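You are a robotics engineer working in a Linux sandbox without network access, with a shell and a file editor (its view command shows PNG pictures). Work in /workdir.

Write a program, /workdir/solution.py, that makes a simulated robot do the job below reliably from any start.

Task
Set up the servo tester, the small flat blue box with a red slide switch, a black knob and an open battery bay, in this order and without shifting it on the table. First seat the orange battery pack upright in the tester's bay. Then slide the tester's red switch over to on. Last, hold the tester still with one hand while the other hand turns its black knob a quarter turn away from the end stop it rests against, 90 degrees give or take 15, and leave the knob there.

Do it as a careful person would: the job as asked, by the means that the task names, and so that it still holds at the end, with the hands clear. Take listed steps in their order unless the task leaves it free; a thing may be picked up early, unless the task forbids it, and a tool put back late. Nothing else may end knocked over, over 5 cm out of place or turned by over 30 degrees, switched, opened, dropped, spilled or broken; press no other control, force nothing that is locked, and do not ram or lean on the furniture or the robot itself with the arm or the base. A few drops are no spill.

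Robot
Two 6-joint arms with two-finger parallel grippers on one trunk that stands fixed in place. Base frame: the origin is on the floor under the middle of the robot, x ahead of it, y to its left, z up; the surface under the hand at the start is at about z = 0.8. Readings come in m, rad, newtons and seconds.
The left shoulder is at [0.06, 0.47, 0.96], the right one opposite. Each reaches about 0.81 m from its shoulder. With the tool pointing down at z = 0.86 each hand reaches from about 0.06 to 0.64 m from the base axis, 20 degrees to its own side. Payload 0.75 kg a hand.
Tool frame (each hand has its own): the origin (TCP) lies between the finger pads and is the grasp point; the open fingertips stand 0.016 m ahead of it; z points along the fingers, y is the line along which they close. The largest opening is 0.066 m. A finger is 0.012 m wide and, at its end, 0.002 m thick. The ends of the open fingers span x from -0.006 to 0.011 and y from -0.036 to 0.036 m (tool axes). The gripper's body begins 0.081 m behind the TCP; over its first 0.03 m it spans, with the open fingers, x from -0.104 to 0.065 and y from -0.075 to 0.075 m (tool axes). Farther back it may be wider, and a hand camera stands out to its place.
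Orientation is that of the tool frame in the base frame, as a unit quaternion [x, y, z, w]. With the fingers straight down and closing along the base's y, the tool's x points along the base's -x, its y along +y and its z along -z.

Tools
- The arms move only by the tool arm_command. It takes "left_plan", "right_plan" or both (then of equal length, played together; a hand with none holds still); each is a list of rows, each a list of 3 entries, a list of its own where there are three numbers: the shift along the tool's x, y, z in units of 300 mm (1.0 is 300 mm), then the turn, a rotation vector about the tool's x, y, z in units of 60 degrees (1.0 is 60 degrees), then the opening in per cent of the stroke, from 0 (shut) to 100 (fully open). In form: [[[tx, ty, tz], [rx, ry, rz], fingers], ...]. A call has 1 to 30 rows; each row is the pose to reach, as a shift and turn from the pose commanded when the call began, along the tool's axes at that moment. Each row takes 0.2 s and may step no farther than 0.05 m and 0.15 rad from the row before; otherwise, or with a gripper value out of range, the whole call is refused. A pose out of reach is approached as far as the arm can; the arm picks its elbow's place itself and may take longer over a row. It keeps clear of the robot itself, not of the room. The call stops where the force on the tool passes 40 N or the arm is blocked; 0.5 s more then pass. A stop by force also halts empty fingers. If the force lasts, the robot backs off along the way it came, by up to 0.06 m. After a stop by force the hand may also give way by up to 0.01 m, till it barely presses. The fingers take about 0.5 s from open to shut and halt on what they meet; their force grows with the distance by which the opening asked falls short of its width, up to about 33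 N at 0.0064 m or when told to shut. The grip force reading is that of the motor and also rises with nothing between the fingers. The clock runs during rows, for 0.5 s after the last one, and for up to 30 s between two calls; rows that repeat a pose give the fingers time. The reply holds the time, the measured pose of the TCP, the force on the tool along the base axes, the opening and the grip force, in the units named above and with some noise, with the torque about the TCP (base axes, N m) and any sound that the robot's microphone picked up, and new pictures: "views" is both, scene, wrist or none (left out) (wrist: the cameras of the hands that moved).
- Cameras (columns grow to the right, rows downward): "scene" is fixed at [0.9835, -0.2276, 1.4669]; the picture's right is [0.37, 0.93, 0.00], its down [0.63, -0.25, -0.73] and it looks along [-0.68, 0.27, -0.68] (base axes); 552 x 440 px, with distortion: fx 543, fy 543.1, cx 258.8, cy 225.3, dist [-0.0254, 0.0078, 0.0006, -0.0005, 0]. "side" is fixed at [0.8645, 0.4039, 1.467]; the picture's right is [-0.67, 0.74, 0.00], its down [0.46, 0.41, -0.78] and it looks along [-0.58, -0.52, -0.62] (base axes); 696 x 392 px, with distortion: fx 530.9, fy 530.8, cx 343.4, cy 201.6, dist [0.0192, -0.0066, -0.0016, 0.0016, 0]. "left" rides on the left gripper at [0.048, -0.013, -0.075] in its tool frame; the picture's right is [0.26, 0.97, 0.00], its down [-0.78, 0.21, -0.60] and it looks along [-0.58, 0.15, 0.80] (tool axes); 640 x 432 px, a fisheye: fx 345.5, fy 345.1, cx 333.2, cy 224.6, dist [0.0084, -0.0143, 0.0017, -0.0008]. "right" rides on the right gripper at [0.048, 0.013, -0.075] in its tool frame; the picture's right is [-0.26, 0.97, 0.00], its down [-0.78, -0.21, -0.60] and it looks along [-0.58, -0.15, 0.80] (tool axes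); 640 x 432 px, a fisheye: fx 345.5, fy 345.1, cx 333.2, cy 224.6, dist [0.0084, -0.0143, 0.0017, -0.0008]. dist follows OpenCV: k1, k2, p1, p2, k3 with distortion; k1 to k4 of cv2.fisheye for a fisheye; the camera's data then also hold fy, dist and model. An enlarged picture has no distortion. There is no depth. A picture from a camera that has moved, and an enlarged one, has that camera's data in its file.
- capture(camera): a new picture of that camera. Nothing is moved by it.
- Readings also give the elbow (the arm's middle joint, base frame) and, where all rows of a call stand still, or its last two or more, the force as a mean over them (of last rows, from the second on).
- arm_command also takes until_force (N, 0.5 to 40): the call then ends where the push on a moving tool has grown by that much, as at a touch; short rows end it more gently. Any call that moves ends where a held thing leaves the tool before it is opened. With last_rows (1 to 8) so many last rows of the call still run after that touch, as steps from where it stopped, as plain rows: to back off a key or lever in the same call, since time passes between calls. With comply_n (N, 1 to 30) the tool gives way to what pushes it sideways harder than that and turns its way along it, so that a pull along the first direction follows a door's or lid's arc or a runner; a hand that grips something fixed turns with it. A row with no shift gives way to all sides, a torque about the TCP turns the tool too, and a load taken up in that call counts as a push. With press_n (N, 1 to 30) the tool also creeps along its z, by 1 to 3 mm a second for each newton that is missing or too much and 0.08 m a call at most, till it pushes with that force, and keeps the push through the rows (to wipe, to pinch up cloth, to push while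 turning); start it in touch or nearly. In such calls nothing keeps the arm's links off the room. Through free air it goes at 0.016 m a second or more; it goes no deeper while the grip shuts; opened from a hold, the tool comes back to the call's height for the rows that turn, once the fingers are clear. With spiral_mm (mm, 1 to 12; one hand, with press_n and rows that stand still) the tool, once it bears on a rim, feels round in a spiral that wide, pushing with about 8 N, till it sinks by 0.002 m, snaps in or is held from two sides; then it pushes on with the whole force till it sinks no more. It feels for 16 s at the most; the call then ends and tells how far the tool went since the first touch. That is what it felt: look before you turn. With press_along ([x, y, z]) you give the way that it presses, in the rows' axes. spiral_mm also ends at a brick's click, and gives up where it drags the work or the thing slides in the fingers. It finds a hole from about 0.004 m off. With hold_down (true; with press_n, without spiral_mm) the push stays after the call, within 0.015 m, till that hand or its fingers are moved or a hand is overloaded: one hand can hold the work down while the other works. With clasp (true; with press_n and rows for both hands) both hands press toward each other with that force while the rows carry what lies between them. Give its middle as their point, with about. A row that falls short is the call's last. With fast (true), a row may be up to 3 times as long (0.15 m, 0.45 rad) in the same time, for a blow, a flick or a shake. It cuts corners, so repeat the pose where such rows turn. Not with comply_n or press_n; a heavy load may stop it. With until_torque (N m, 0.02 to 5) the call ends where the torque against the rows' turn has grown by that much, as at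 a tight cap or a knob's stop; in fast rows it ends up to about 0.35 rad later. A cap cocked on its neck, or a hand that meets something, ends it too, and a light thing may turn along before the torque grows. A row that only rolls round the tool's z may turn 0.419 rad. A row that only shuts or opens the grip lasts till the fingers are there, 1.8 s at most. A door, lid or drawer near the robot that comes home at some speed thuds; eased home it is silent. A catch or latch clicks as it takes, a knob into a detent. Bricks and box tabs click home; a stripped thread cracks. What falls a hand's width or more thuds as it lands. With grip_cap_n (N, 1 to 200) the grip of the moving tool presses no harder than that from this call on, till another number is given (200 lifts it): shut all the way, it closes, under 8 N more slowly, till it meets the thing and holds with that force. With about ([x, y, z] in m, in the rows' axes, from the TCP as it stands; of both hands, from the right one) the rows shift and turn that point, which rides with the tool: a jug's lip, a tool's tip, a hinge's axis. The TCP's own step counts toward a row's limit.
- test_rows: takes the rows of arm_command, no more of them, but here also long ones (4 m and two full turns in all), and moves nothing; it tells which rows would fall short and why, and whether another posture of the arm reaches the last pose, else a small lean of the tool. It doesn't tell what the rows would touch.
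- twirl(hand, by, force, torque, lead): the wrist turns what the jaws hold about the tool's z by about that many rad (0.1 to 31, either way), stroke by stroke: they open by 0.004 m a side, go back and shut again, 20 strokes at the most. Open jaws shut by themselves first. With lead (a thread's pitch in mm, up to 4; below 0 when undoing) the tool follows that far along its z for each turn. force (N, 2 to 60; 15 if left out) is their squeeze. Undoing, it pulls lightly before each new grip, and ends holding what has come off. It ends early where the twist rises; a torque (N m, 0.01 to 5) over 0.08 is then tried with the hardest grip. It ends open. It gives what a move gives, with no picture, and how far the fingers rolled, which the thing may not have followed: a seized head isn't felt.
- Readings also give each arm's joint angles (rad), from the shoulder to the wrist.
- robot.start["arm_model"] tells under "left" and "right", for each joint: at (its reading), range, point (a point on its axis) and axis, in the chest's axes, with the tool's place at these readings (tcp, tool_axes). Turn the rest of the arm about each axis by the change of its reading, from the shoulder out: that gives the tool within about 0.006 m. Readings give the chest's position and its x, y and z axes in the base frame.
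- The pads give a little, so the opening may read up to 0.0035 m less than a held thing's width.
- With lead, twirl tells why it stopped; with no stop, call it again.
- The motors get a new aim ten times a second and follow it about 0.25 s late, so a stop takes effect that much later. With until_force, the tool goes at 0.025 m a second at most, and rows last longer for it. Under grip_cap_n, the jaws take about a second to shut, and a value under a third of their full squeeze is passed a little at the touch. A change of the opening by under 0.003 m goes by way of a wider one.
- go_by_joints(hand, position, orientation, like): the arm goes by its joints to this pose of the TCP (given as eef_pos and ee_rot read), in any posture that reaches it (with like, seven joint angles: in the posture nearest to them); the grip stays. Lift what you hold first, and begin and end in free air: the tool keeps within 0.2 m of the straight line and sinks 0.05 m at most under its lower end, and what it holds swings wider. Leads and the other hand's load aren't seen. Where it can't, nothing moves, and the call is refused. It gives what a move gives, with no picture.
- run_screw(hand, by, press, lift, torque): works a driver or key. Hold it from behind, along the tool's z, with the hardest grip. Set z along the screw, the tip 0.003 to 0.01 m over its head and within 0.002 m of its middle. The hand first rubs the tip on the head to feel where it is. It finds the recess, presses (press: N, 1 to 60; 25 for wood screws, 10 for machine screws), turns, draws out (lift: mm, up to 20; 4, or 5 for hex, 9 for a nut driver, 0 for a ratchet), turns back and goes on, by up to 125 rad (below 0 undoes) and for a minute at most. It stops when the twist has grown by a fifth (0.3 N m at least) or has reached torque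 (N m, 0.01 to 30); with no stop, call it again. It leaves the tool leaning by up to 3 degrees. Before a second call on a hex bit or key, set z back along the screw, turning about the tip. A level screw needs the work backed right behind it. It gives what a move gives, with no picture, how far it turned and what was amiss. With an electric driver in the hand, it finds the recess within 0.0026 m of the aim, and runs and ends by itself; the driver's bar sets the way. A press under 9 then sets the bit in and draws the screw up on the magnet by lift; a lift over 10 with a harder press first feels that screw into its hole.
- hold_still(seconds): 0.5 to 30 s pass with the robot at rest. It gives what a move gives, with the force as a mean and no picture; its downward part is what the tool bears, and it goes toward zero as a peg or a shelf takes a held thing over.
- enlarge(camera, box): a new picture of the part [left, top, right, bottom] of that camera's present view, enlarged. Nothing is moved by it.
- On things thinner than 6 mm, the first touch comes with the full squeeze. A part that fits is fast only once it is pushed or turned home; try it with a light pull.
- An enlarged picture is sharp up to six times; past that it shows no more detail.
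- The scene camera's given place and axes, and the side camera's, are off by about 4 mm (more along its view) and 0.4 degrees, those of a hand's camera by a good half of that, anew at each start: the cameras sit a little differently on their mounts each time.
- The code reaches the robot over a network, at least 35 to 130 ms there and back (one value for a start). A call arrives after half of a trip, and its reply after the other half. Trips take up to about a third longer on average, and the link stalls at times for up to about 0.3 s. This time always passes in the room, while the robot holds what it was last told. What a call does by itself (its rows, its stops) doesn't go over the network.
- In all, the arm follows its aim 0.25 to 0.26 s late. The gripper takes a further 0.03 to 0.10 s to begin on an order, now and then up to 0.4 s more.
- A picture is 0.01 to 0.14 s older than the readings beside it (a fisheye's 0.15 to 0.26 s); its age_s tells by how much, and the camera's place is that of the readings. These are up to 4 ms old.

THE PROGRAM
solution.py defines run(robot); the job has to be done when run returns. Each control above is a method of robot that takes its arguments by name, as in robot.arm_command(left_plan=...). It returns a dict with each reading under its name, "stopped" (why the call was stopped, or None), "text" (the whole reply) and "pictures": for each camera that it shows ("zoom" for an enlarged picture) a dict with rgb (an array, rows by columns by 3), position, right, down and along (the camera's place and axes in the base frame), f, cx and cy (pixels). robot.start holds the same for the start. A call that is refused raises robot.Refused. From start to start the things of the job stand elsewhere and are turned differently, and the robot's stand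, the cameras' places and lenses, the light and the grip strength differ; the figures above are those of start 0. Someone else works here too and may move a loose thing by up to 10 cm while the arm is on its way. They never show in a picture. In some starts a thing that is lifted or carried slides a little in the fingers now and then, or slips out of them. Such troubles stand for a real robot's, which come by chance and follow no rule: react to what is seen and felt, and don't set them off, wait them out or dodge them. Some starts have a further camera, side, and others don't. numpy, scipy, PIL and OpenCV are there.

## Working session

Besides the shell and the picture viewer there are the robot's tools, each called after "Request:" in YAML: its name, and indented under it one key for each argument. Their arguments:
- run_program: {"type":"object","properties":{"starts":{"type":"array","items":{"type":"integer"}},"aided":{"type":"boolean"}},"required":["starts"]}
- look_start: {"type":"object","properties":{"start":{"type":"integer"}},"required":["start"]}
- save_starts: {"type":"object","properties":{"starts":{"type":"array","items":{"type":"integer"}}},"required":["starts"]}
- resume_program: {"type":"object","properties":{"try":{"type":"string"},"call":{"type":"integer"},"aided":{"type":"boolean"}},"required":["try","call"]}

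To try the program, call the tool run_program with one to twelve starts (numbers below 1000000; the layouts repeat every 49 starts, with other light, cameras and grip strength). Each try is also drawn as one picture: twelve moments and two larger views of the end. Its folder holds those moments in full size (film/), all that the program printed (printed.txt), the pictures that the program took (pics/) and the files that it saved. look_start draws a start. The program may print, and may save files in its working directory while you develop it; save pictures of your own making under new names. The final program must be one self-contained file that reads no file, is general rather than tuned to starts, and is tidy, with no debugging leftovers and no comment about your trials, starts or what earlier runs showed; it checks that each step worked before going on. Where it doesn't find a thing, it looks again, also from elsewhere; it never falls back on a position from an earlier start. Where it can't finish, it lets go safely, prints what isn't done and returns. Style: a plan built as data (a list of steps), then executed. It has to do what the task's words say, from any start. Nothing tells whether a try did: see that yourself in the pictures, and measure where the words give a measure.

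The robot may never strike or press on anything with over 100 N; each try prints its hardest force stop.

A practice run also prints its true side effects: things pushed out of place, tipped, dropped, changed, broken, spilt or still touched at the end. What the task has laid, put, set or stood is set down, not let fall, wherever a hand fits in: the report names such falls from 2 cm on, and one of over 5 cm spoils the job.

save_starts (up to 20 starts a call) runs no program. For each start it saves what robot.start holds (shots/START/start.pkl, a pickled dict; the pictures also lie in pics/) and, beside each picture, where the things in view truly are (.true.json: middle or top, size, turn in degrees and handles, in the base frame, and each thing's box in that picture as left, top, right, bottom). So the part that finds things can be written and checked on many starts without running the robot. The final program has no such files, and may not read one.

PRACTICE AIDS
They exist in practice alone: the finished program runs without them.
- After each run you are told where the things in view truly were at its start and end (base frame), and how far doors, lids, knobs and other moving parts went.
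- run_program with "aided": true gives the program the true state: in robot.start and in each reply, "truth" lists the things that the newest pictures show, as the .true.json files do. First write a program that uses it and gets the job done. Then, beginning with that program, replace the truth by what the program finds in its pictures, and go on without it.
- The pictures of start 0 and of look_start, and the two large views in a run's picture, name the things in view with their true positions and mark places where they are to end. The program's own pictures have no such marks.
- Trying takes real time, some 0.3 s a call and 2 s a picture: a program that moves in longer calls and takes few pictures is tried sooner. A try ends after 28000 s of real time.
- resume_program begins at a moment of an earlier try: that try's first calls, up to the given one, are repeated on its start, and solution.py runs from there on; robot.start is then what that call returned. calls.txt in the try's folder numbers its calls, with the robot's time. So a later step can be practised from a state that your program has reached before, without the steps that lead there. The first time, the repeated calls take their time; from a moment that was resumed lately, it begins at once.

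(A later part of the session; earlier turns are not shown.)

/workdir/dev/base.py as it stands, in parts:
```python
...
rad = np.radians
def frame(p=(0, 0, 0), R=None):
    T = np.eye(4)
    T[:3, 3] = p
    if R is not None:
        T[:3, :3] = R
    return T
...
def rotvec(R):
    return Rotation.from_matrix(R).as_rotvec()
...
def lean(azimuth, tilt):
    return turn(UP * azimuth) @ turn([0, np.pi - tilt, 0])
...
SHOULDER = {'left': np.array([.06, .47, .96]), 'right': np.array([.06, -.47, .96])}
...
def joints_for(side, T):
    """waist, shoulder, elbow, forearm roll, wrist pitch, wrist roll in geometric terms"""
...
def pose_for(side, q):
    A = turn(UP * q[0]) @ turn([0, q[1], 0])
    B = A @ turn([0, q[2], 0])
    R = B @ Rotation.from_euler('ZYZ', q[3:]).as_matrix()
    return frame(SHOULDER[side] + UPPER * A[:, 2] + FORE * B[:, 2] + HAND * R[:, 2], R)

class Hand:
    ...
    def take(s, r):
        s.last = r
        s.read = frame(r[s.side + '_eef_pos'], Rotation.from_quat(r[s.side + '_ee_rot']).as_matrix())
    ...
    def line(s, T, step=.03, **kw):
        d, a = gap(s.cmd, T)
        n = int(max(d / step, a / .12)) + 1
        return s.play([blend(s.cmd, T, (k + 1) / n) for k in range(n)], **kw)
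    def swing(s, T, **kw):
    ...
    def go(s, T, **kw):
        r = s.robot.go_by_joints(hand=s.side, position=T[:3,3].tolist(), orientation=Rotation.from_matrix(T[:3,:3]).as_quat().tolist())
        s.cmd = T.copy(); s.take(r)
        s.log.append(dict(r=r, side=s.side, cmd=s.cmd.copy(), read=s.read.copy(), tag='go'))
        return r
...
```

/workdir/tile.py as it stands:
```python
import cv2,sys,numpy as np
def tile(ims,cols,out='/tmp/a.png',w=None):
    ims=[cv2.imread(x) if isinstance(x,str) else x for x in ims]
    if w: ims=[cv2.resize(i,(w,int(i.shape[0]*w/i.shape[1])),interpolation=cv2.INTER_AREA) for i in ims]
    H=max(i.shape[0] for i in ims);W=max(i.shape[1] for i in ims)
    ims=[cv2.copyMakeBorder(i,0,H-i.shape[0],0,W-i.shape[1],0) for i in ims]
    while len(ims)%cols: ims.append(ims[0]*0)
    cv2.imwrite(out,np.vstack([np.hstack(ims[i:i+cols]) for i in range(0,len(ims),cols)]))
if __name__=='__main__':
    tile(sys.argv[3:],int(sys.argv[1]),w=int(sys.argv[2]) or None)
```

```bash
cd /workdir/dev; ls ../runs; cat > a1.py <<'E'
import pickle,sys
from base import *
sys.path.insert(0,'..')
from tile import tile
D=pickle.load(open('../runs/005_start8/log.pkl','rb'))
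ims=[]
for i,e in enumerate(D['log']):
    if e['tag']=='view' or (e['tag']=='hyst' and e['side']=='left'):
        qc=joints_for(e['side'],e['cmd']); qr=joints_for(e['side'],e['read'])
        print(i,e['side'],e['tag'],e['r']['clock'],np.round(1000*(qr-qc)[:3]),np.round(qr,2))
    if e['tag']=='view' and e['side']=='right': ims.append(e['r']['pictures']['right']['rgb'][:,:,::-1])
tile(ims,3,w=560)
print([ (i,e['r']['stopped']) for i,e in enumerate(D['log']) if e['r']['stopped']])
print(D['log'][14]['r']['text'][-700:])
E
python3 a1.py
```

```text
003_start3
004_start4
005_start8
4 right view 4.8 [ 2. 45. -5.] [ 0.92  0.5   1.34 -0.    1.27  0.01]
6 right view 6.4 [-0.  3. 17.] [ 0.92  0.57  1.33 -0.    1.08 -0.  ]
8 right view 9.0 [ 2.  1. 18.] [ 0.81  0.62  1.28  0.32  1.08 -1.12]
10 right view 13.0 [-1.  9.  3.] [ 1.03  0.63  1.27 -0.33  1.09  1.11]
12 right view 19.5 [-1. 24. 11.] [ 1.04  0.63  1.25 -0.37  1.02 -2.17]
14 right view 24.9 [ 2. 42.  2.] [ 0.92  0.49  1.67  0.    0.43 -0.  ]
15 right view 26.3 [ 1.  4. 15.] [ 0.92  0.58  1.64  0.    0.33 -0.  ]
16 right view 28.4 [-1. 32.  2.] [ 0.77  0.58  1.66  1.08  0.46 -1.48]
17 right view 30.6 [-10.  43.   1.] [ 0.91  0.5   1.93  3.06  0.22 -3.06]
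45 left view 68.2 [ 3.  7. 13.] [-1.02  0.78  0.84  0.    1.46 -0.01]
47 left view 69.8 [ 3. -2. 26.] [-1.02  0.89  0.79  0.    1.31 -0.  ]
49 left view 72.4 [ 4.  8. 14.] [-1.12  0.97  0.68  0.29  1.32 -1.01]
51 left view 76.5 [-3. 11.  8.] [-0.93  0.97  0.68 -0.29  1.32  1.01]
53 left view 83.0 [-2. 19. 12.] [-0.93  0.97  0.65 -0.32  1.25 -2.28]
55 left view 88.4 [ 0. 47. -1.] [-1.03  0.75  1.24  0.01  0.59 -0.01]
56 left view 89.8 [ 1.  0. 20.] [-1.02  0.83  1.2   0.    0.53 -0.  ]
57 left view 91.7 [ 4. 34.  0.] [-1.14  0.83  1.24  0.78  0.55 -1.12]
58 left view 98.4 [-4. 48. -5.] [-1.08  0.77  1.42  2.14  0.26  1.4 ]
59 left view 103.3 [-9. 45. -6.] [-1.03  0.72  1.55  3.03  0.06  3.08]
60 left hyst 110.2 [ 7. 44. 16.] [-1.02  0.72  1.41  1.11  0.37  1.17]
61 left hyst 115.0 [18. 44. 14.] [-1.01  0.72  1.31 -0.13  0.55 -0.02]
62 left hyst 116.3 [18. 43. 13.] [-1.    0.71  1.31 -0.14  0.55 -0.01]
63 left hyst 117.5 [18. 42. 13.] [-1.    0.71  1.31 -0.14  0.55 -0.  ]
64 left hyst 118.9 [18. 41. 13.] [-0.99  0.71  1.31 -0.15  0.55  0.01]
65 left hyst 120.1 [22. 41. 11.] [-0.99  0.71  1.31 -0.15  0.55  0.01]
66 left hyst 121.4 [23. 39. 13.] [-0.99  0.71  1.31 -0.14  0.55 -0.  ]
67 left hyst 122.7 [24. 39. 13.] [-1.    0.71  1.31 -0.14  0.55 -0.01]
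68 left hyst 123.9 [24. 38. 13.] [-1.01  0.71  1.31 -0.13  0.55 -0.03]
69 left hyst 125.2 [20. 38. 10.] [-1.01  0.71  1.31 -0.14  0.55 -0.01]
70 left hyst 126.4 [20. 40. 12.] [-1.01  0.71  1.31 -0.14  0.55 -0.02]
71 left hyst 127.7 [20. 42. 16.] [-1.01  0.71  1.31 -0.13  0.56 -0.02]
72 left hyst 129.0 [21. 43. 20.] [-1.    0.7   1.3  -0.13  0.57 -0.02]
73 left hyst 130.2 [20. 39. 17.] [-1.01  0.7   1.3  -0.13  0.57 -0.02]
74 left hyst 131.6 [21. 37. 11.] [-1.    0.7   1.3  -0.13  0.57 -0.02]
75 left hyst 132.8 [22. 31.  6.] [-1.    0.7   1.3  -0.14  0.56 -0.02]
76 left hyst 134.0 [21. 25.  1.] [-1.    0.7   1.3  -0.14  0.55 -0.02]
77 left hyst 135.3 [21. 30.  9.] [-1.    0.7   1.31 -0.14  0.54 -0.02]
78 left hyst 136.6 [20. 24. 17.] [-1.01  0.7   1.3  -0.13  0.55 -0.02]
79 left hyst 137.8 [20. 17. 20.] [-1.01  0.7   1.3  -0.13  0.56 -0.02]
80 left hyst 139.0 [21.  4. 21.] [-1.01  0.7   1.27 -0.13  0.56 -0.02]
81 left hyst 140.3 [21. 11.  9.] [-1.01  0.7   1.27 -0.13  0.56 -0.02]
82 left hyst 141.6 [21. 19. -0.] [-1.01  0.7   1.27 -0.13  0.56 -0.02]
83 left hyst 142.8 [21. 31.  2.] [-1.01  0.7   1.3  -0.13  0.56 -0.02]
84 left hyst 144.1 [21. 42.  0.] [-1.01  0.7   1.32 -0.13  0.55 -0.02]
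85 left hyst 145.3 [20. 29. 21.] [-1.01  0.7   1.32 -0.13  0.55 -0.02]
[]
 -2.96, 0.21]
left_moment: [0.05, 0.08, 0.01]
left_opening: 0.0659
left_grasp_force: 0.1
left_joint angles: [0.464, -0.283, 0.0, 1.925, 0.0, 1.52, 0.466]
left_elbow: [0.0362, 0.4838, 1.2664]
right_eef_pos: [0.3622, -0.0707, 0.8979]
right_ee_rot: [-0.429, 0.859, 0.124, 0.25]
right_ft_force: [5.3, 8.1, -7.2]
right_mean force: [8.13, 11.81, -5.22]
right_moment: [0.27, -0.12, -0.04]
right_opening: 0.0661
right_grasp_force: 0.0
right_joint angles: [0.922, 0.288, 0.0, 1.861, 0.003, 0.429, -0.005]
right_elbow: [0.1443, -0.362, 1.229]
right joints allow a turn about the tool's z of: [2.967, -2.967]
chest position: [0.0001, 0.0001, 0.96]
chest axes: [[1.0, 0.0, 0.0], [0.0, 1.0, 0.0], [0.0, 0.0, 1.0]]
```

View /tmp/a.png

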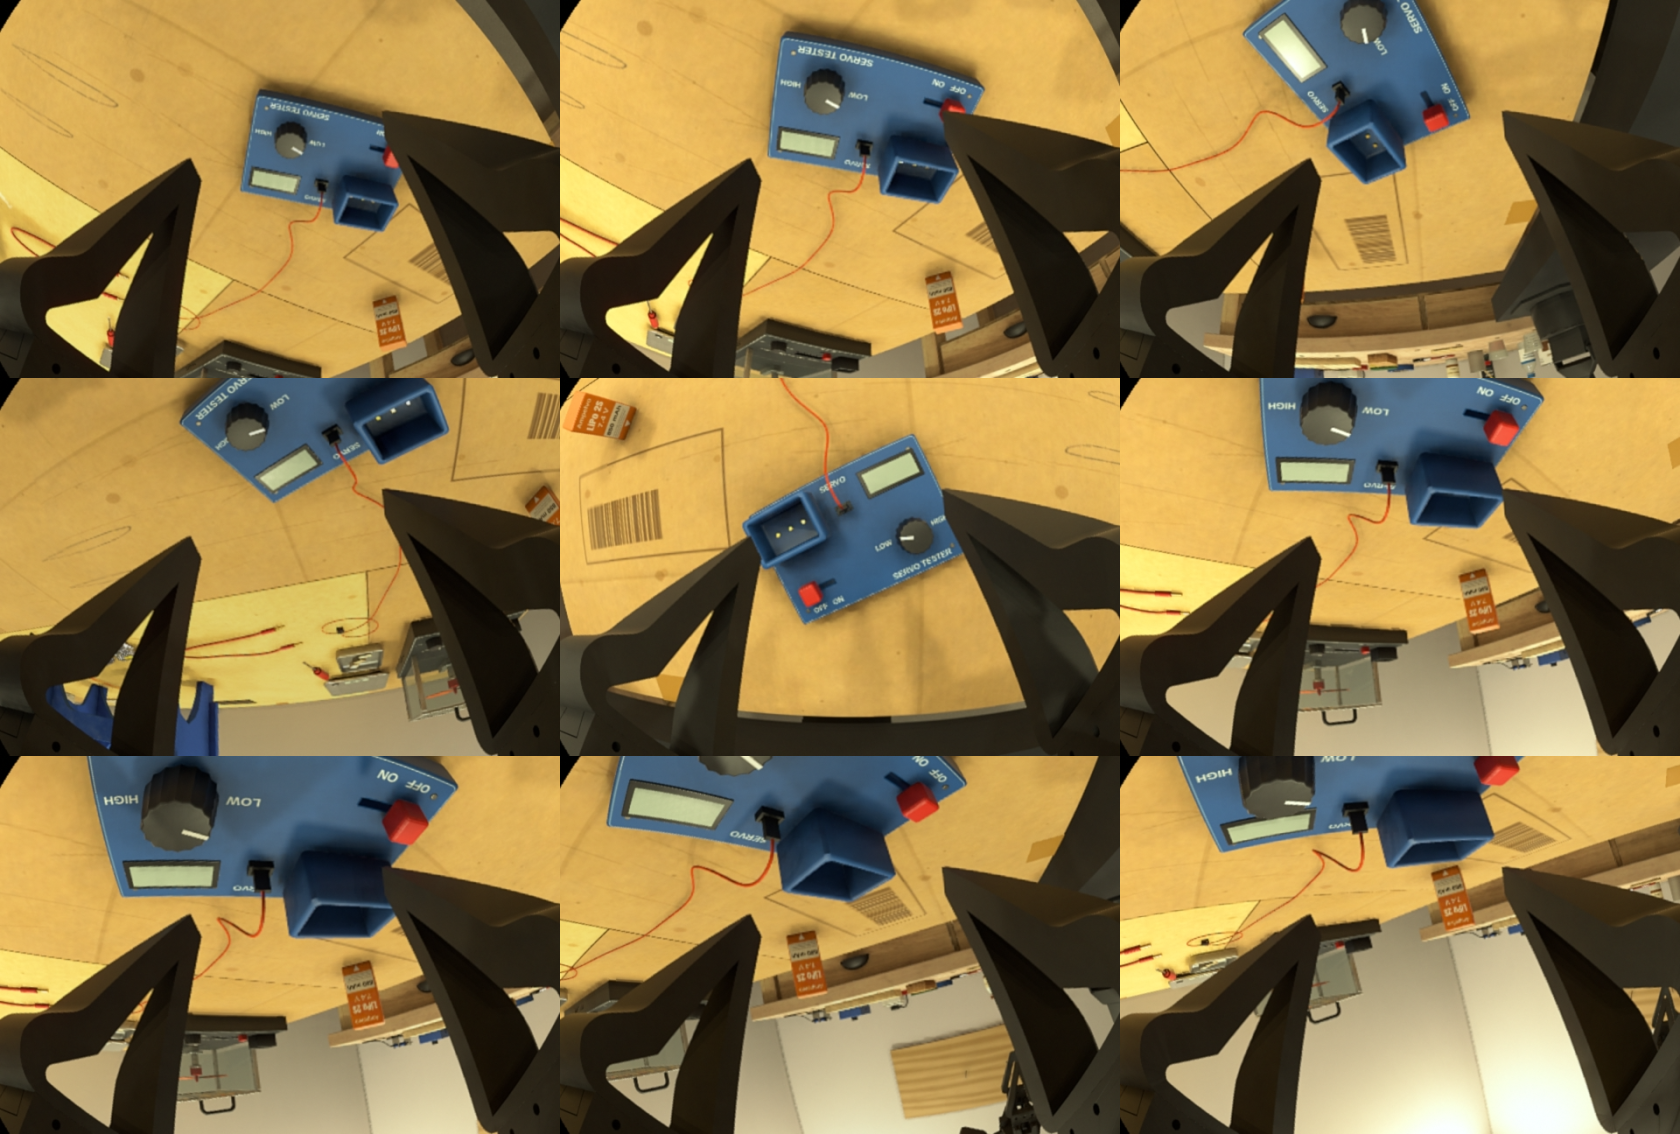

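```bash
cd /workdir/dev; cat > e2.py <<'E'
import pickle, itertools
def run(robot):
    log=[]
    H={s:Hand(robot,s,log) for s in ('left','right')}
    rng=np.random.default_rng(1)
    try:
        H['left'].go(frame([.3,.35,1.05],lean(0,0)))
        for side in ('right','left'):
            h=H[side]; sg=1 if side=='right' else -1; az=sg*.9; out=np.array([np.cos(az),np.sin(az),0])
            for k,(r_,z,tilt,daz) in enumerate([(.45,.98,5,30),(.58,.96,20,-30),(.68,.95,40,20),(.755,.95,55,0)]):
                P=frame(np.r_[(SHOULDER[side]+r_*out)[:2],z],lean(az+rad(daz),rad(tilt)))
                q0=joints_for(side,P); print(side,np.round(q0,2))
                if k==0: h.go(P)
                else: h.swing(P,tag='swing')
                for j in range(10):
                    q=q0+rng.choice([-1,1],6)*np.array([.02,.04,.025,.04,.04,.04])
                    h.line(pose_for(side,q),tag='step')
                    if j in(3,7):
                        for t in (1,3):
                            r=robot.hold_still(seconds=t); h.take(r); log.append(dict(r=r,side=side,cmd=h.cmd.copy(),read=h.read.copy(),tag='still'))
            print(robot.test_rows(**{side+'_plan':[[[0,0,0],[0,0,0],100],[[0,0,.15],[0,0,0],100]]})['text'])
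            h.swing(frame([.3,-sg*.35,1.05],lean(0,0)))
    finally:
        pickle.dump(dict(start=robot.start,log=log),open('log.pkl','wb'))
E
cat base.py e2.py > ../solution.py
```

```text
(no output)
```

Request:
run_program:
  starts: [8,3]
  aided: true

```text
start 8: the program ran to its end; ended at 223 s after 125 calls; force stops 4, the hardest at 40 N; side effects: none; picture: runs/006_start8/film.png
truly, at the start (base frame, m): battery pack middle [0.507, 0.166, 0.836], turned 151.0 degrees; servo tester bay top [0.383, -0.01, 0.822], turned -68.0 degrees; servo tester switch middle [0.337, -0.02, 0.825], slid to 0.0 (shut 0.0, open 0.012); servo tester middle [0.377, -0.053, 0.822], turned -68.0 degrees; servo tester knob middle [0.373, -0.091, 0.826], turned to -70.0 degrees (shut -70.0, open 70.0); extension lead plug middle [0.394, -0.046, 0.825], turned -68.0 degrees; servo extension lead middle [0.639, -0.034, 0.806]
truly, at the end (base frame, m): battery pack middle [0.507, 0.166, 0.836], turned 151.0 degrees; servo tester bay top [0.383, -0.01, 0.822], turned -68.0 degrees; servo tester switch middle [0.337, -0.02, 0.825], slid to 0.0 (shut 0.0, open 0.012); servo tester middle [0.377, -0.053, 0.822], turned -68.0 degrees; servo tester knob middle [0.373, -0.091, 0.826], turned to -70.0 degrees (shut -70.0, open 70.0); servo extension lead middle [0.639, -0.034, 0.806]; extension lead plug middle [0.394, -0.046, 0.825], turned -68.0 degrees; banana plug middle [0.694, -0.171, 0.803], turned 107.0 degrees; extension lead socket middle [0.738, -0.075, 0.803], turned -90.0 degrees; banana plug middle [0.774, -0.161, 0.803], turned 108.0 degrees; throttle knob middle [0.79, 0.078, 0.838], turned to -60.0 degrees (shut -60.0, open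 60.0); test lead middle [0.758, -0.283, 0.802]; balsa offcut middle [0.865, -0.04, 0.81], turned -80.0 degrees; thrust stand arming switch middle [0.79, 0.176, 0.837], slid to 0.0 (shut 0.0, open 0.012); balsa offcut middle [0.898, -0.052, 0.81], turned -50.0 degrees; parts dish middle [0.9, -0.05, 0.809], turned 0.0 degrees
truly, parts that move: servo tester switch slides from 0 (shut) to 12 (open) mm: 0 at the start, 0 to 0 on the way, 0 at the end; servo tester knob turns from -70 (shut) to 70 (open) degrees: -70 at the start, -70 to -70 on the way, -70 at the end; throttle knob turns from -60 (shut) to 60 (open) degrees: -60 at the start, -60 to -60 on the way, -60 at the end; thrust stand arming switch slides from 0 (shut) to 12 (open) mm: 0 at the start, 0 to 0 on the way, 0 at the end
right [ 0.88  0.47  1.27  0.05  1.32 -0.55]
right [ 0.97  0.82  0.83 -0.2   1.21  0.63]
right [ 0.82  1.02  0.6   0.35  0.9  -0.56]
right [ 0.9   1.26  0.27 -0.    0.65  0.  ]
STOP stopped in row 4 (right hand): the force on the tool passed its limit at 40 N (the readings are from after the stop); the commanded pose is now the measured one
right hand would fall short: row 2 (row 2: joint 2 at its end (1 is at the shoulder); short by 0.036 m and 0.0 rad; no clear posture reaches the last pose from here)
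left [-0.92  0.47  1.27  0.05  1.32 -0.55]
left [-0.83  0.82  0.83 -0.2   1.21  0.63]
left [-0.98  1.02  0.6   0.35  0.9  -0.56]
left [-0.9   1.26  0.27  0.    0.65 -0.  ]
STOP stopped in row 4 (left hand): the force on the tool passed its limit at 40 N (the readings are from after the stop); the commanded pose is now the measured one
STOP stopped in row 4 (left hand): the force on the tool passed its limit at 40 N (the readings are from after the stop); the commanded pose is now the measured one
left hand would fall short: row 2 (row 2: joint 2 at its end (1 is at the shoulder); short by 0.037 m and 0.0 rad; no clear posture reaches the last pose from here)
STOP stopped in row 3 (left hand): the force on the tool passed its limit at 40 N (the readings are from after the stop); the commanded pose is now the measured one

start 3: the program ran to its end; ended at 217 s after 125 calls; force stops 0; side effects: none; picture: runs/006_start3/film.png
truly, at the start (base frame, m): battery pack middle [0.514, 0.091, 0.836], turned 69.0 degrees; servo tester bay top [0.499, -0.062, 0.822], turned -127.0 degrees; servo tester switch middle [0.468, -0.028, 0.825], slid to 0.0 (shut 0.0, open 0.012); servo tester middle [0.459, -0.079, 0.822], turned -127.0 degrees; servo tester knob middle [0.424, -0.095, 0.826], turned to -70.0 degrees (shut -70.0, open 70.0); extension lead plug middle [0.473, -0.09, 0.825], turned -127.0 degrees
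truly, at the end (base frame, m): battery pack middle [0.514, 0.091, 0.836], turned 69.0 degrees; servo tester bay top [0.499, -0.062, 0.822], turned -127.0 degrees; servo tester switch middle [0.468, -0.028, 0.825], slid to 0.0 (shut 0.0, open 0.012); servo tester middle [0.459, -0.079, 0.822], turned -127.0 degrees; servo tester knob middle [0.424, -0.095, 0.826], turned to -70.0 degrees (shut -70.0, open 70.0); extension lead plug middle [0.473, -0.09, 0.825], turned -127.0 degrees
truly, parts that move: servo tester switch slides from 0 (shut) to 12 (open) mm: 0 at the start, 0 to 0 on the way, 0 at the end; servo tester knob turns from -70 (shut) to 70 (open) degrees: -70 at the start, -70 to -70 on the way, -70 at the end; throttle knob turns from -60 (shut) to 60 (open) degrees: -60 at the start, -60 to -60 on the way, -60 at the end; thrust stand arming switch slides from 0 (shut) to 12 (open) mm: 0 at the start, 0 to 0 on the way, 0 at the end
right [ 0.88  0.47  1.27  0.05  1.32 -0.55]
right [ 0.97  0.82  0.83 -0.2   1.21  0.63]
right [ 0.82  1.02  0.6   0.35  0.9  -0.56]
right [ 0.9   1.26  0.27 -0.    0.65  0.  ]
right hand would fall short: row 2 (row 2: the arm is stretched; short by 0.039 m and 0.0 rad; no clear posture reaches the last pose from here)
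left [-0.92  0.47  1.27  0.05  1.32 -0.55]
left [-0.83  0.82  0.83 -0.2   1.21  0.63]
left [-0.98  1.02  0.6   0.35  0.9  -0.56]
left [-0.9   1.26  0.27  0.    0.65 -0.  ]
left hand would fall short: row 2 (row 2: joint 2 at its end (1 is at the shoulder); short by 0.037 m and 0.0 rad; no clear posture reaches the last pose from here)
```

```bash
cd /workdir/dev; cat > a2.py <<'E'
import pickle,sys,glob
from base import *
np.set_printoptions(linewidth=200,suppress=True)
def jac(side,q):
    T=pose_for(side,q); J=np.zeros((6,6))
    for i in range(6):
        d=np.zeros(6); d[i]=1e-6; U=pose_for(side,q+d)
        J[:3,i]=(U[:3,3]-T[:3,3])/1e-6; J[3:,i]=rotvec(U[:3,:3]@T[:3,:3].T)/1e-6
    return J
def qread(r,side):
    j=np.array(r[side+'_joint angles']); s=1 if side=='right' else -1
    return np.array([s*j[0],j[1]+.1974,j[3]-.1974,s*j[4],j[5],s*j[6]])
if __name__=='__main__':
  for f in sorted(glob.glob('../runs/00[67]*/log.pkl')):
    D=pickle.load(open(f,'rb'))
    for side in ('right','left'):
        E=[];TA=[];prev=None;DQ=[];Q=[]
        for e in D['log']:
            if e['side']!=side or e['tag']=='go': continue
            qc=joints_for(side,e['cmd']); qr=qread(e['r'],side); r=e['r']
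            F=r.get(side+'_mean force',r[side+'_ft_force'])
            tau=jac(side,qr).T@np.r_[r[side+'_ft_force'],r[side+'_moment']]
            if prev is not None:
                E.append(qr-qc);TA.append(tau);DQ.append(qr-prev);Q.append(qr)
                if f.endswith('8/log.pkl') and side=='right': print(e['tag'][:5],np.round(1000*(qr-prev)).astype(int),np.round(1000*(qr-qc)).astype(int),np.round(tau,1),np.round(F),r['stopped'] or '')
            prev=qr
        E,TA,DQ,Q=map(np.array,(E,TA,DQ,Q))
        print(f,side,'kp',[round(np.polyfit(E[:,i],TA[:,i],1)[0],1) for i in range(6)])
        for i in range(6):
            print('  j',i,'up',np.round(1000*np.percentile(E[DQ[:,i]>.01,i],[10,50,90]),1),'down',np.round(1000*np.percentile(E[DQ[:,i]<-.01,i],[10,50,90]),1))
E
python3 a2.py
```

```text
../runs/006_start3/log.pkl right kp [np.float64(72.9), np.float64(46.7), np.float64(251.8), np.float64(5.9), np.float64(170.4), np.float64(4.4)]
  j 0 up [-3.8 -2.7 -1.3] down [0.8 2.5 3.7]
  j 1 up [ 4.5  8.5 12. ] down [44.6 57.  62.1]
  j 2 up [-6.4 -1.2  4. ] down [-3.   8.7 16.8]
  j 3 up [-8.3 -3.5 -2.4] down [-2.4  2.   7.5]
  j 4 up [-2.1  2.3 14.1] down [-2.3  5.   9.9]
  j 5 up [-9.  -2.6  0.7] down [-1.8  3.7  6.7]
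../runs/006_start3/log.pkl left kp [np.float64(39.2), np.float64(49.9), np.float64(150.4), np.float64(16.4), np.float64(118.0), np.float64(1.2)]
  j 0 up [-3.8 -2.   0.2] down [1.3 2.  3.3]
  j 1 up [ 1.2  8.5 13. ] down [40.2 50.  56.1]
  j 2 up [-3.3 -0.3 12.9] down [ 4.3 11.7 18.9]
  j 3 up [-6.8 -3.5 -2. ] down [-1.2  2.   5.5]
  j 4 up [-8.3 -2.   4.5] down [-1.5  6.  10.1]
  j 5 up [-4.2  0.   3.8] down [-3.3  5.1  8.3]
step [ 32   0 -40 -70  75  -5] [-6  4 14  3 -2 -1] [-0.2  1.5  4.8  0.   2.7  0.1] [ -8. -12.  -3.] 
step [-32   0   0   0  -3  78] [ 2  4 14  3 -5 -3] [ 0.7 -0.7  0.3  0.4  0.8 -0. ] [-3. -2.  2.] 
step [  0 -38  33  69   3   6] [ 2 46 -3 -8 -2  3] [-0.3  0.  -5.2 -0.1 -4.1 -0.1] [12. 14. -0.] 
still [0 0 0 0 0 0] [ 2 46 -3 -8 -2  3] [-0.3  0.3 -4.6 -0.1 -3.8 -0.1] [12. 14. -1.] 
still [ 0 -2  2  0  0  0] [ 2 44 -1 -8 -2  3] [ 0.   0.6 -3.6 -0.  -3.2 -0.1] [10. 12. -1.] 
step [ 35  -5 -32   7 -82 -79] [-3 39 17 -1 -4  4] [-0.6  3.7  2.1 -0.2 -0.3  0. ] [ 2.  1. -7.] 
step [-35   0  42 -79   0  -5] [ 2 39  9  0 -4 -1] [ 0.6 -0.2 -5.3  0.4 -3.6  0. ] [13. 15.  1.] 
step [37 -2  4 -2 -3 80] [-1 37 13 -2 -7 -1] [-0.   0.1 -4.7 -0.  -3.4 -0.1] [12. 13.  0.] 
step [-37   0 -39   0   3   0] [ 2 37 24 -2 -4 -1] [-0.1  3.2  1.6 -0.  -0.4 -0. ] [ 1.  2. -8.] 
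still [ 0 -2 -1  0  0  0] [ 2 35 23 -2 -4 -1] [-0.3  2.8  0.9 -0.  -0.7 -0. ] [ 1.  3. -7.] 
still [-2 -1 -2  0  0  0] [ 0 34 21 -2 -4 -1] [-0.   2.4  0.3  0.  -1.   0. ] [ 3.  4. -6.] 
step [35 45  0 81 -5  0] [-5 -1 21 -1 -9 -1] [-0.5 -0.8  1.9 -0.4  2.  -0. ] [-5. -7.  1.] 
step [  2 -40  38 -74   3   0] [-3 39  9  5 -6 -1] [-0.6 -0.1 -5.1 -0.1 -3.6  0. ] [12. 14.  1.] 
swing [  65  344 -461 -209  -66 1145] [-3  2 19  8 -4 -4] [-1.2  0.6  4.  -0.   3.5 -0. ] [-10. -15.  -1.] 
step [-16  45 -31 -40 -31  42] [ 1  7 13  8  5 -2] [-0.8  1.3  5.3  0.3  4.4 -0. ] [-13. -18.  -2.] 
step [ 0  0 -2 69 68  3] [ 1  7 11 -3 -7  1] [-0.1 -1.   0.7 -0.1  1.  -0.1] [-5. -7. -0.] 
step [  0 -31  30   6  10 -78] [ 1 56 -9  3  3  3] [ 1.  -1.1 -6.2 -0.1 -5.3  0. ] [15. 22. -0.] 
step [  0  -2 -30   0   0  78] [ 1 54 11  3  3  1] [-0.2  3.6  1.7  0.2 -0.   0. ] [ 2.  2. -6.] 
still [ 0 -2 -1  0  0  0] [ 1 52 10  3  3  1] [-0.1  3.3  1.2  0.2 -0.3 -0. ] [ 2.  3. -6.] 
still [ 2 -2 -2  0  0  0] [ 3 50  8  3  3  1] [ 0.   2.5  0.1  0.1 -1.   0. ] [ 4.  4. -5.] 
step [  0  40  40 -77 -78   2] [ 3 10 -2  6  5  3] [-0.7 -0.9  1.3 -0.1  1.6 -0. ] [ 1. -0.  5.] 
step [38  2  3 75 78 -2] [ 1 12  1  1  3  1] [-0.3  0.1  1.7 -0.2  1.3 -0.1] [-1. -4.  1.] 
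step [-35 -38   4  -2 -71   2] [ 6 54  5 -1 12  3] [ 0.7  3.3  0.8  0.2 -0.6  0. ] [ 5.  8. -5.] 
step [ 35  28   5 -77  61   2] [ 1  2 10  2 -7  5] [-0.1 -1.9 -0.8 -0.1  0.1 -0.1] [-1. -2.  3.] 
still [0 0 0 0 0 0] [ 1  2 10  2 -7  5] [-0.5 -1.4 -0.2 -0.1  0.3  0. ] [-1. -3.  3.] 
still [2 3 0 0 1 0] [ 3  5 10  2 -6  5] [-0.7 -0.1  2.2  0.1  1.9  0. ] [-5. -9.  1.] 
step [-37 -35 -45  -1 -69  -2] [ 6 50 15  1  5  3] [ 1.   3.4  0.4  0.4 -1.1 -0. ] [ 3.  6. -6.] 
step [ 32  35  36  82  -4 -84] [-2  5  1  3  1 -1] [ 0.  -2.1 -0.6 -0.2  0.3 -0. ] [-1. -1.  4.] 
swing [ -159   173  -247   502  -265 -1143] [ 2  9  9 -8 10  9] [ 2.2  1.6  5.5 -0.1  4.9 -0. ] [-18. -18.  -1.] 
step [ 17   0  22 -36  29  33] [-1 49  6 -4 -1  2] [-1.   2.4 -0.8 -0.2 -1.9  0. ] [13. 14. -2.] 
step [-35  37 -45  75   6 -73] [ 4  6 11 -9  5  9] [ 2.3  1.3  4.5 -0.   3.9 -0. ] [-20. -20.  -2.] 
step [ -1 -28  35   0  -2  72] [ 3 58 -4 -9  3  1] [-2.  -0.2 -5.9  0.  -5.8 -0.1] [22. 24. -2.] 
step [ 33  26  14 -70 -79 -82] [-4  4 10  1  4 -1] [ 0.  -1.7  0.2  0.2  1.   0.1] [-1. -2.  4.] 
still [2 2 0 0 0 0] [-2  6 10  1  4 -1] [ 0.  -1.6  0.6  0.1  1.3  0.1] [-5. -6.  3.] 
still [ 0  0  0  0 -1  0] [-2  6 10  1  3 -1] [ 0.3 -1.3  0.9  0.2  1.4  0.1] [-5. -6.  3.] 
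step [-37   1   2  -2  66  73] [  1   7  12  -1 -11  -8] [ 0.3 -2.9 -2.3  0.2 -1.1 -0.1] [-1.  0.  3.] 
step [ 37 -26 -51  77 -66   9] [-2 61 11 -4  3  1] [ 0.6  5.5  2.8 -0.4  0.5 -0.1] [ 3.  3. -7.] 
step [ 3 25 -2 -2 -9  1] [ 1  6  9 -6 -6  2] [-0.4 -3.9 -2.6  0.3 -0.7  0. ] [-3. -4.  4.] 
step [-38 -20  26   0  92 -76] [  3  66 -15  -6   6   6] [-1.1 -0.5 -5.9  0.3 -5.7 -0. ] [23. 24. -2.] 
still [-2 -1  2  0  2  0] [  1  65 -13  -6   8   6] [-1.4  0.3 -5.   0.1 -5.2  0. ] [22. 23. -2.] 
still [ 0 -4  2  0  0  0] [  1  61 -11  -6   8   6] [-1.8  0.9 -3.7 -0.1 -4.1 -0. ] [19. 20. -2.] 
step [ 38  32 -35 -77  -2  75] [-1 13  4 -3  6  1] [ 1.5  1.9  5.7 -0.   5.   0.1] [-18. -21.  -1.] 
step [-36 -30   2   0  -1 -74] [ 3 63  6 -3  5  7] [ 0.1  6.   3.  -0.2  0.2  0.1] [ 4.  5. -7.] 
swing [  90  239 -327 -295 -269  582] [ -5  23 -15  10  21 -10] [-0.7  0.8  3.4 -0.   3.8  0.1] [-18. -23.   0.] 
step [-15  21  54 -47  21 -30] [ 0  4 14  3  2  0] [0.4 0.9 3.7 0.1 3.7 0. ] [-5. -6.  4.] 
step [ 21 -19  14   2 -12  -4] [-19  65  28   5 -10  -4] [ 0.9 -3.2 -2.8  0.  -1.5 -0.1] [5. 8. 4.] stopped in row 4 (right hand): the force on the tool passed its limit at 40 N (the readings are from after the stop); the commanded pose is now the measured one
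step [  0  -4 -26  73  -4  -3] [-19  61  52  -2 -14  -7] [ 0.2  2.2  3.9 -0.2  3.6 -0.1] [-16. -20.  -0.] 
step [-39  81  32   4 -84   3] [-18  62  34   2 -18  -4] [ 0.7 -3.7 -3.   0.1 -1.4  0. ] [0. 1. 4.] 
still [ 0  3 -4  0  6 -1] [-18  65  30   2 -12  -5] [0.7 1.  3.9 0.1 3.6 0. ] [-13. -14.   3.] 
still [-2  0 -3  0  0  0] [-20  65  27   2 -12  -5] [0.3 1.  3.  0.1 2.7 0. ] [-19. -21.   3.] 
step [ 35  -3 -41   5   8  73] [-25  62  36   7  -4 -12] [-0.2  1.8  3.8 -0.3  3.4 -0.1] [-18. -22.   1.] 
step [-31 -34  49  -9  63 -66] [-16 108  35  -2 -21   2] [ 0.1  1.3 -3.5  0.2 -4.5  0.1] [24. 28. -6.] 
step [ 37  30 -45 -78 -68   1] [-19  58  40   0  -9   3] [-0.8  0.8  3.6  0.1  3.5  0.2] [-20. -25.   2.] 
step [-41 -28  44   3  72  67] [-20 110  34   3 -17 -10] [ 1.1  0.6 -3.9  0.  -4.7 -0.1] [21. 25. -7.] 
still [ 0 -2  0  0  0  0] [-20 108  34   3 -17 -10] [ 0.   0.6 -3.4 -0.1 -4.1 -0.1] [23. 27. -6.] 
still [ 0 -1  1  0  1  0] [-20 107  35   3 -16 -10] [ 0.2  1.1 -2.4 -0.1 -3.3 -0.1] [20. 24. -6.] 
step [  0  28   7  -3 -71 -68] [-20  55  42   0  -7   2] [ 0.1 -1.2  1.   0.   1.7  0. ] [-10. -12.   4.] 
step [  0 -25 -56  80  71  -6] [-20 110  36   0 -16  -4] [-0.2  3.  -0.9 -0.1 -2.5 -0.1] [ 4.  5. -8.] 
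 [ -385 -1342  1433   -66   849   529] [ 11  94 -11 -26   2  21] [ 0.4  0.1 -4.4  0.3 -3.1 -0. ] [11.  7.  3.] 
../runs/006_start8/log.pkl right kp [np.float64(-7.4), np.float64(20.6), np.float64(65.1), np.float64(-0.5), np.float64(67.6), np.float64(2.9)]
  j 0 up [-19.   -3.2  -0.1] down [-17.    2.    5.5]
  j 1 up [ 1.9  6.2 56.5] down [ 47.2  61.5 109.4]
  j 2 up [-10.1   7.2  34. ] down [ 6.1 14.1 38. ]
  j 3 up [-8.3 -2.7  0.7] down [-3.9  2.3  7.5]
  j 4 up [-16.6  -4.5   2.8] down [-9.4  3.5 11.3]
  j 5 up [-10.   -1.8   1.6] down [-0.8  3.2  8.7]
../runs/006_start8/log.pkl left kp [np.float64(0.4), np.float64(2.6), np.float64(-3.7), np.float64(3.8), np.float64(-6.0), np.float64(0.1)]
  j 0 up [-5.8 -4.2 -1. ] down [-2.   0.   3.3]
  j 1 up [ 5.   8.9 43.8] down [ 40.8  50.7 237. ]
  j 2 up [-5.3  2.6 68.3] down [ 7.1 15.6 48.8]
  j 3 up [-6.3 -2.6 16.5] down [ 0.8  3.5 23. ]
  j 4 up [-20.9  -4.2   2.8] down [-5.2  4.4 11.1]
  j 5 up [-8.6 -1.8  2.3] down [-1.6  3.1  6.4]
```

```bash
cd /workdir
cd dev; python3 - <<'E'
import pickle,sys,cv2
sys.path.insert(0,'..')
from tile import tile
D=pickle.load(open('../runs/005_start8/log.pkl','rb'))
for i,e in enumerate(D['log']):
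    if e['tag'].startswith('zoom'):
        z=e['r']['pictures']['zoom']; print(i,e['tag'],z['rgb'].shape,z['f'],z['cx'],z['cy'],z['along'],list(z))
tile([cv2.resize(D['log'][i]['r']['pictures']['zoom']['rgb'][:,:,::-1],None,fx=1.5,fy=1.5,interpolation=cv2.INTER_CUBIC) for i in (13,48)],2)
E
```

```text
0 zoom scene (443, 552, 3) 2229.8 507.9 28.3 [-0.3994 -0.3823 -0.8333] ['position', 'right', 'down', 'along', 'f', 'cx', 'cy', 'age_s', 'rgb']
1 zoom side (390, 696, 3) 1675.7 428.6 -176.3 [-0.5174  0.6542 -0.5517] ['position', 'right', 'down', 'along', 'f', 'cx', 'cy', 'age_s', 'rgb']
5 zoom right (640, 640, 3) 647.0 238.0 420.4 [ 0.4892  0.3877 -0.7812] ['position', 'right', 'down', 'along', 'f', 'cx', 'cy', 'age_s', 'rgb']
7 zoom right (640, 640, 3) 484.8 269.7 496.8 [ 0.5415  0.463  -0.7018] ['position', 'right', 'down', 'along', 'f', 'cx', 'cy', 'age_s', 'rgb']
9 zoom right (640, 640, 3) 418.7 474.3 520.4 [-0.0371  0.8212 -0.5694] ['position', 'right', 'down', 'along', 'f', 'cx', 'cy', 'age_s', 'rgb']
11 zoom right (640, 640, 3) 403.2 278.2 509.6 [ 0.8154 -0.1234 -0.5656] ['position', 'right', 'down', 'along', 'f', 'cx', 'cy', 'age_s', 'rgb']
13 zoom right (640, 640, 3) 479.3 299.8 444.6 [-0.2329  0.084  -0.9688] ['position', 'right', 'down', 'along', 'f', 'cx', 'cy', 'age_s', 'rgb']
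46 zoom left (640, 640, 3) 692.3 365.4 464.8 [ 0.4571 -0.4533 -0.7653] ['position', 'right', 'down', 'along', 'f', 'cx', 'cy', 'age_s', 'rgb']
48 zoom left (640, 640, 3) 533.1 310.6 484.6 [ 0.4891 -0.5118 -0.7063] ['position', 'right', 'down', 'along', 'f', 'cx', 'cy', 'age_s', 'rgb']
50 zoom left (640, 640, 3) 399.3 409.6 523.2 [ 0.8212  0.0343 -0.5696] ['position', 'right', 'down', 'along', 'f', 'cx', 'cy', 'age_s', 'rgb']
52 zoom left (640, 640, 3) 464.8 275.0 515.2 [-0.1236 -0.81   -0.5732] ['position', 'right', 'down', 'along', 'f', 'cx', 'cy', 'age_s', 'rgb']
54 zoom left (640, 640, 3) 509.4 392.0 441.2 [-0.1374  0.2286 -0.9638] ['position', 'right', 'down', 'along', 'f', 'cx', 'cy', 'age_s', 'rgb']
```

View /tmp/a.png

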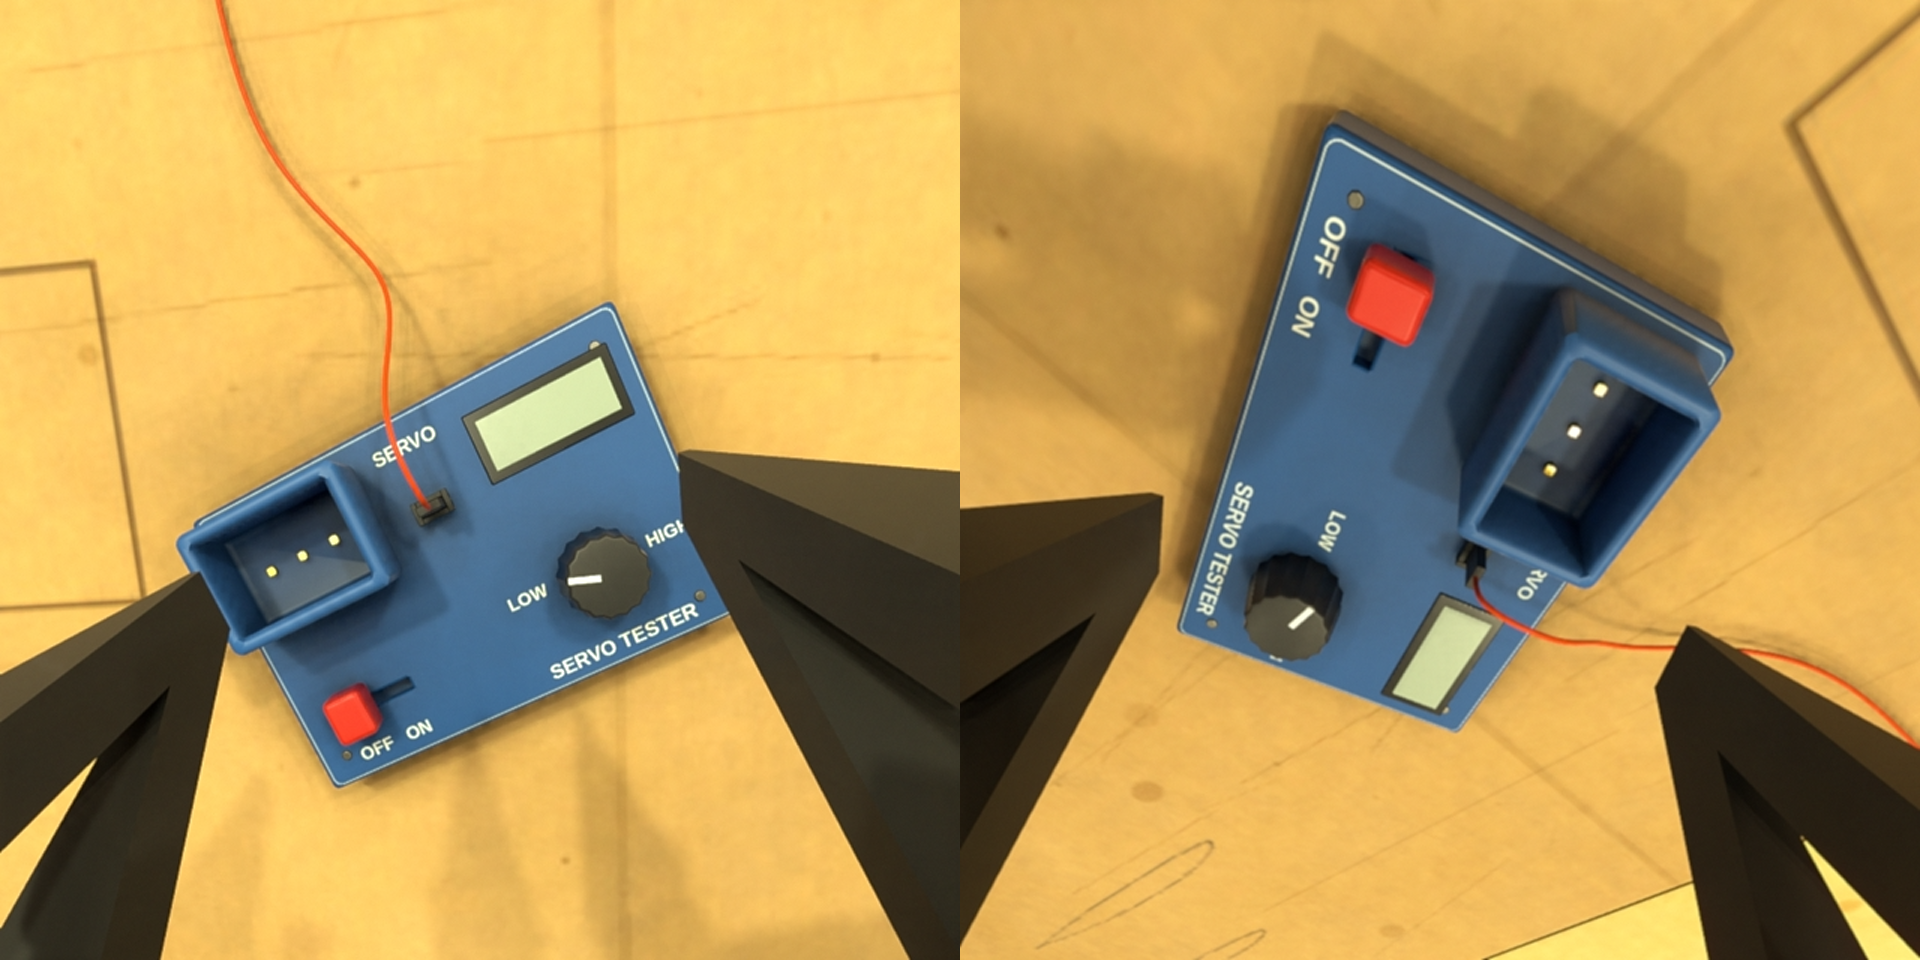

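```bash
cd /workdir/dev; cat > a3.py <<'E'
import pickle,json
from base import *
L=json.load(open('../layouts.json'))
np.set_printoptions(linewidth=200,suppress=True,precision=2)
S={k:[] for k in('blue','orange','table','red','finger')}
for s in range(40):
    d=pickle.load(open(f'../shots/{s}/start.pkl','rb'))
    for c,p in d['pictures'].items():
        im=p['rgb'].astype(float)
        if c in('left','right'):
            S['finger'].append(np.median(im[235:250,170:200].reshape(-1,3),0) if c=='right' else np.median(im[235:250,470:495].reshape(-1,3),0))
        for t in json.load(open(f'../shots/{s}/pics/000_{c}.true.json'))['things']:
            if 'box' not in t: continue
            l,u,r,b=t['box']; x=im[u:b,l:r].reshape(-1,3)
            if len(x)<60: continue
            if t['name']=='servo tester':
                k=(x[:,2]-x[:,0])/(x[:,2]+x[:,0]+1)
                if (k>.1).mean()>.15: S['blue'].append(np.median(x[k>.1],0))
                if (k<-.3).mean()>.15: S['table'].append(np.median(x[k<-.3],0))
            if t['name'] in('battery pack','servo tester switch'):
                k=(x[:,0]-x[:,1])/(x[:,0]+x[:,1]+1); th=.24 if t['name'][0]=='b' else .4
                if (k>th).mean()>.15: S['orange' if t['name'][0]=='b' else 'red'].append(np.median(x[k>th],0))
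for k,v in S.items():
    v=np.array(v); q=[0,5,50,95,100]
    print(k,len(v),'rgb',np.median(v,0),'R',np.percentile(v[:,0],q),'G/R',np.percentile(v[:,1]/v[:,0],q),'B/R',np.percentile(v[:,2]/v[:,0],q),'B/G',np.percentile(v[:,2]/v[:,1],q))
E
python3 a3.py
```

```text
blue 142 rgb [54.5 78.  97. ] R [29.   40.05 54.5  72.95 89.  ] G/R [1.22 1.29 1.41 1.61 1.7 ] B/R [1.38 1.57 1.78 2.13 2.36] B/G [1.13 1.2  1.27 1.35 1.39]
orange 135 rgb [176.   90.   20.5] R [ 51.   130.   176.   227.65 254.  ] G/R [0.41 0.45 0.51 0.57 0.6 ] B/R [0.02 0.03 0.12 0.22 0.31] B/G [0.05 0.07 0.23 0.39 0.75]
table 142 rgb [175. 130.  63.] R [ 11.    43.05 175.   213.8  253.  ] G/R [0.56 0.7  0.74 0.79 0.83] B/R [0.32 0.34 0.37 0.45 0.49] B/G [0.43 0.47 0.5  0.59 0.63]
red 108 rgb [170.75  54.25  41.  ] R [ 87.   104.42 170.75 214.9  232.  ] G/R [0.2  0.27 0.33 0.39 0.4 ] B/R [0.18 0.19 0.26 0.31 0.37] B/G [0.61 0.66 0.76 0.98 1.09]
finger 80 rgb [36. 29. 18.] R [10.  27.9 36.  47.  56. ] G/R [0.62 0.72 0.8  0.86 0.93] B/R [0.31 0.4  0.49 0.58 0.69] B/G [0.47 0.53 0.61 0.71 0.74]
```

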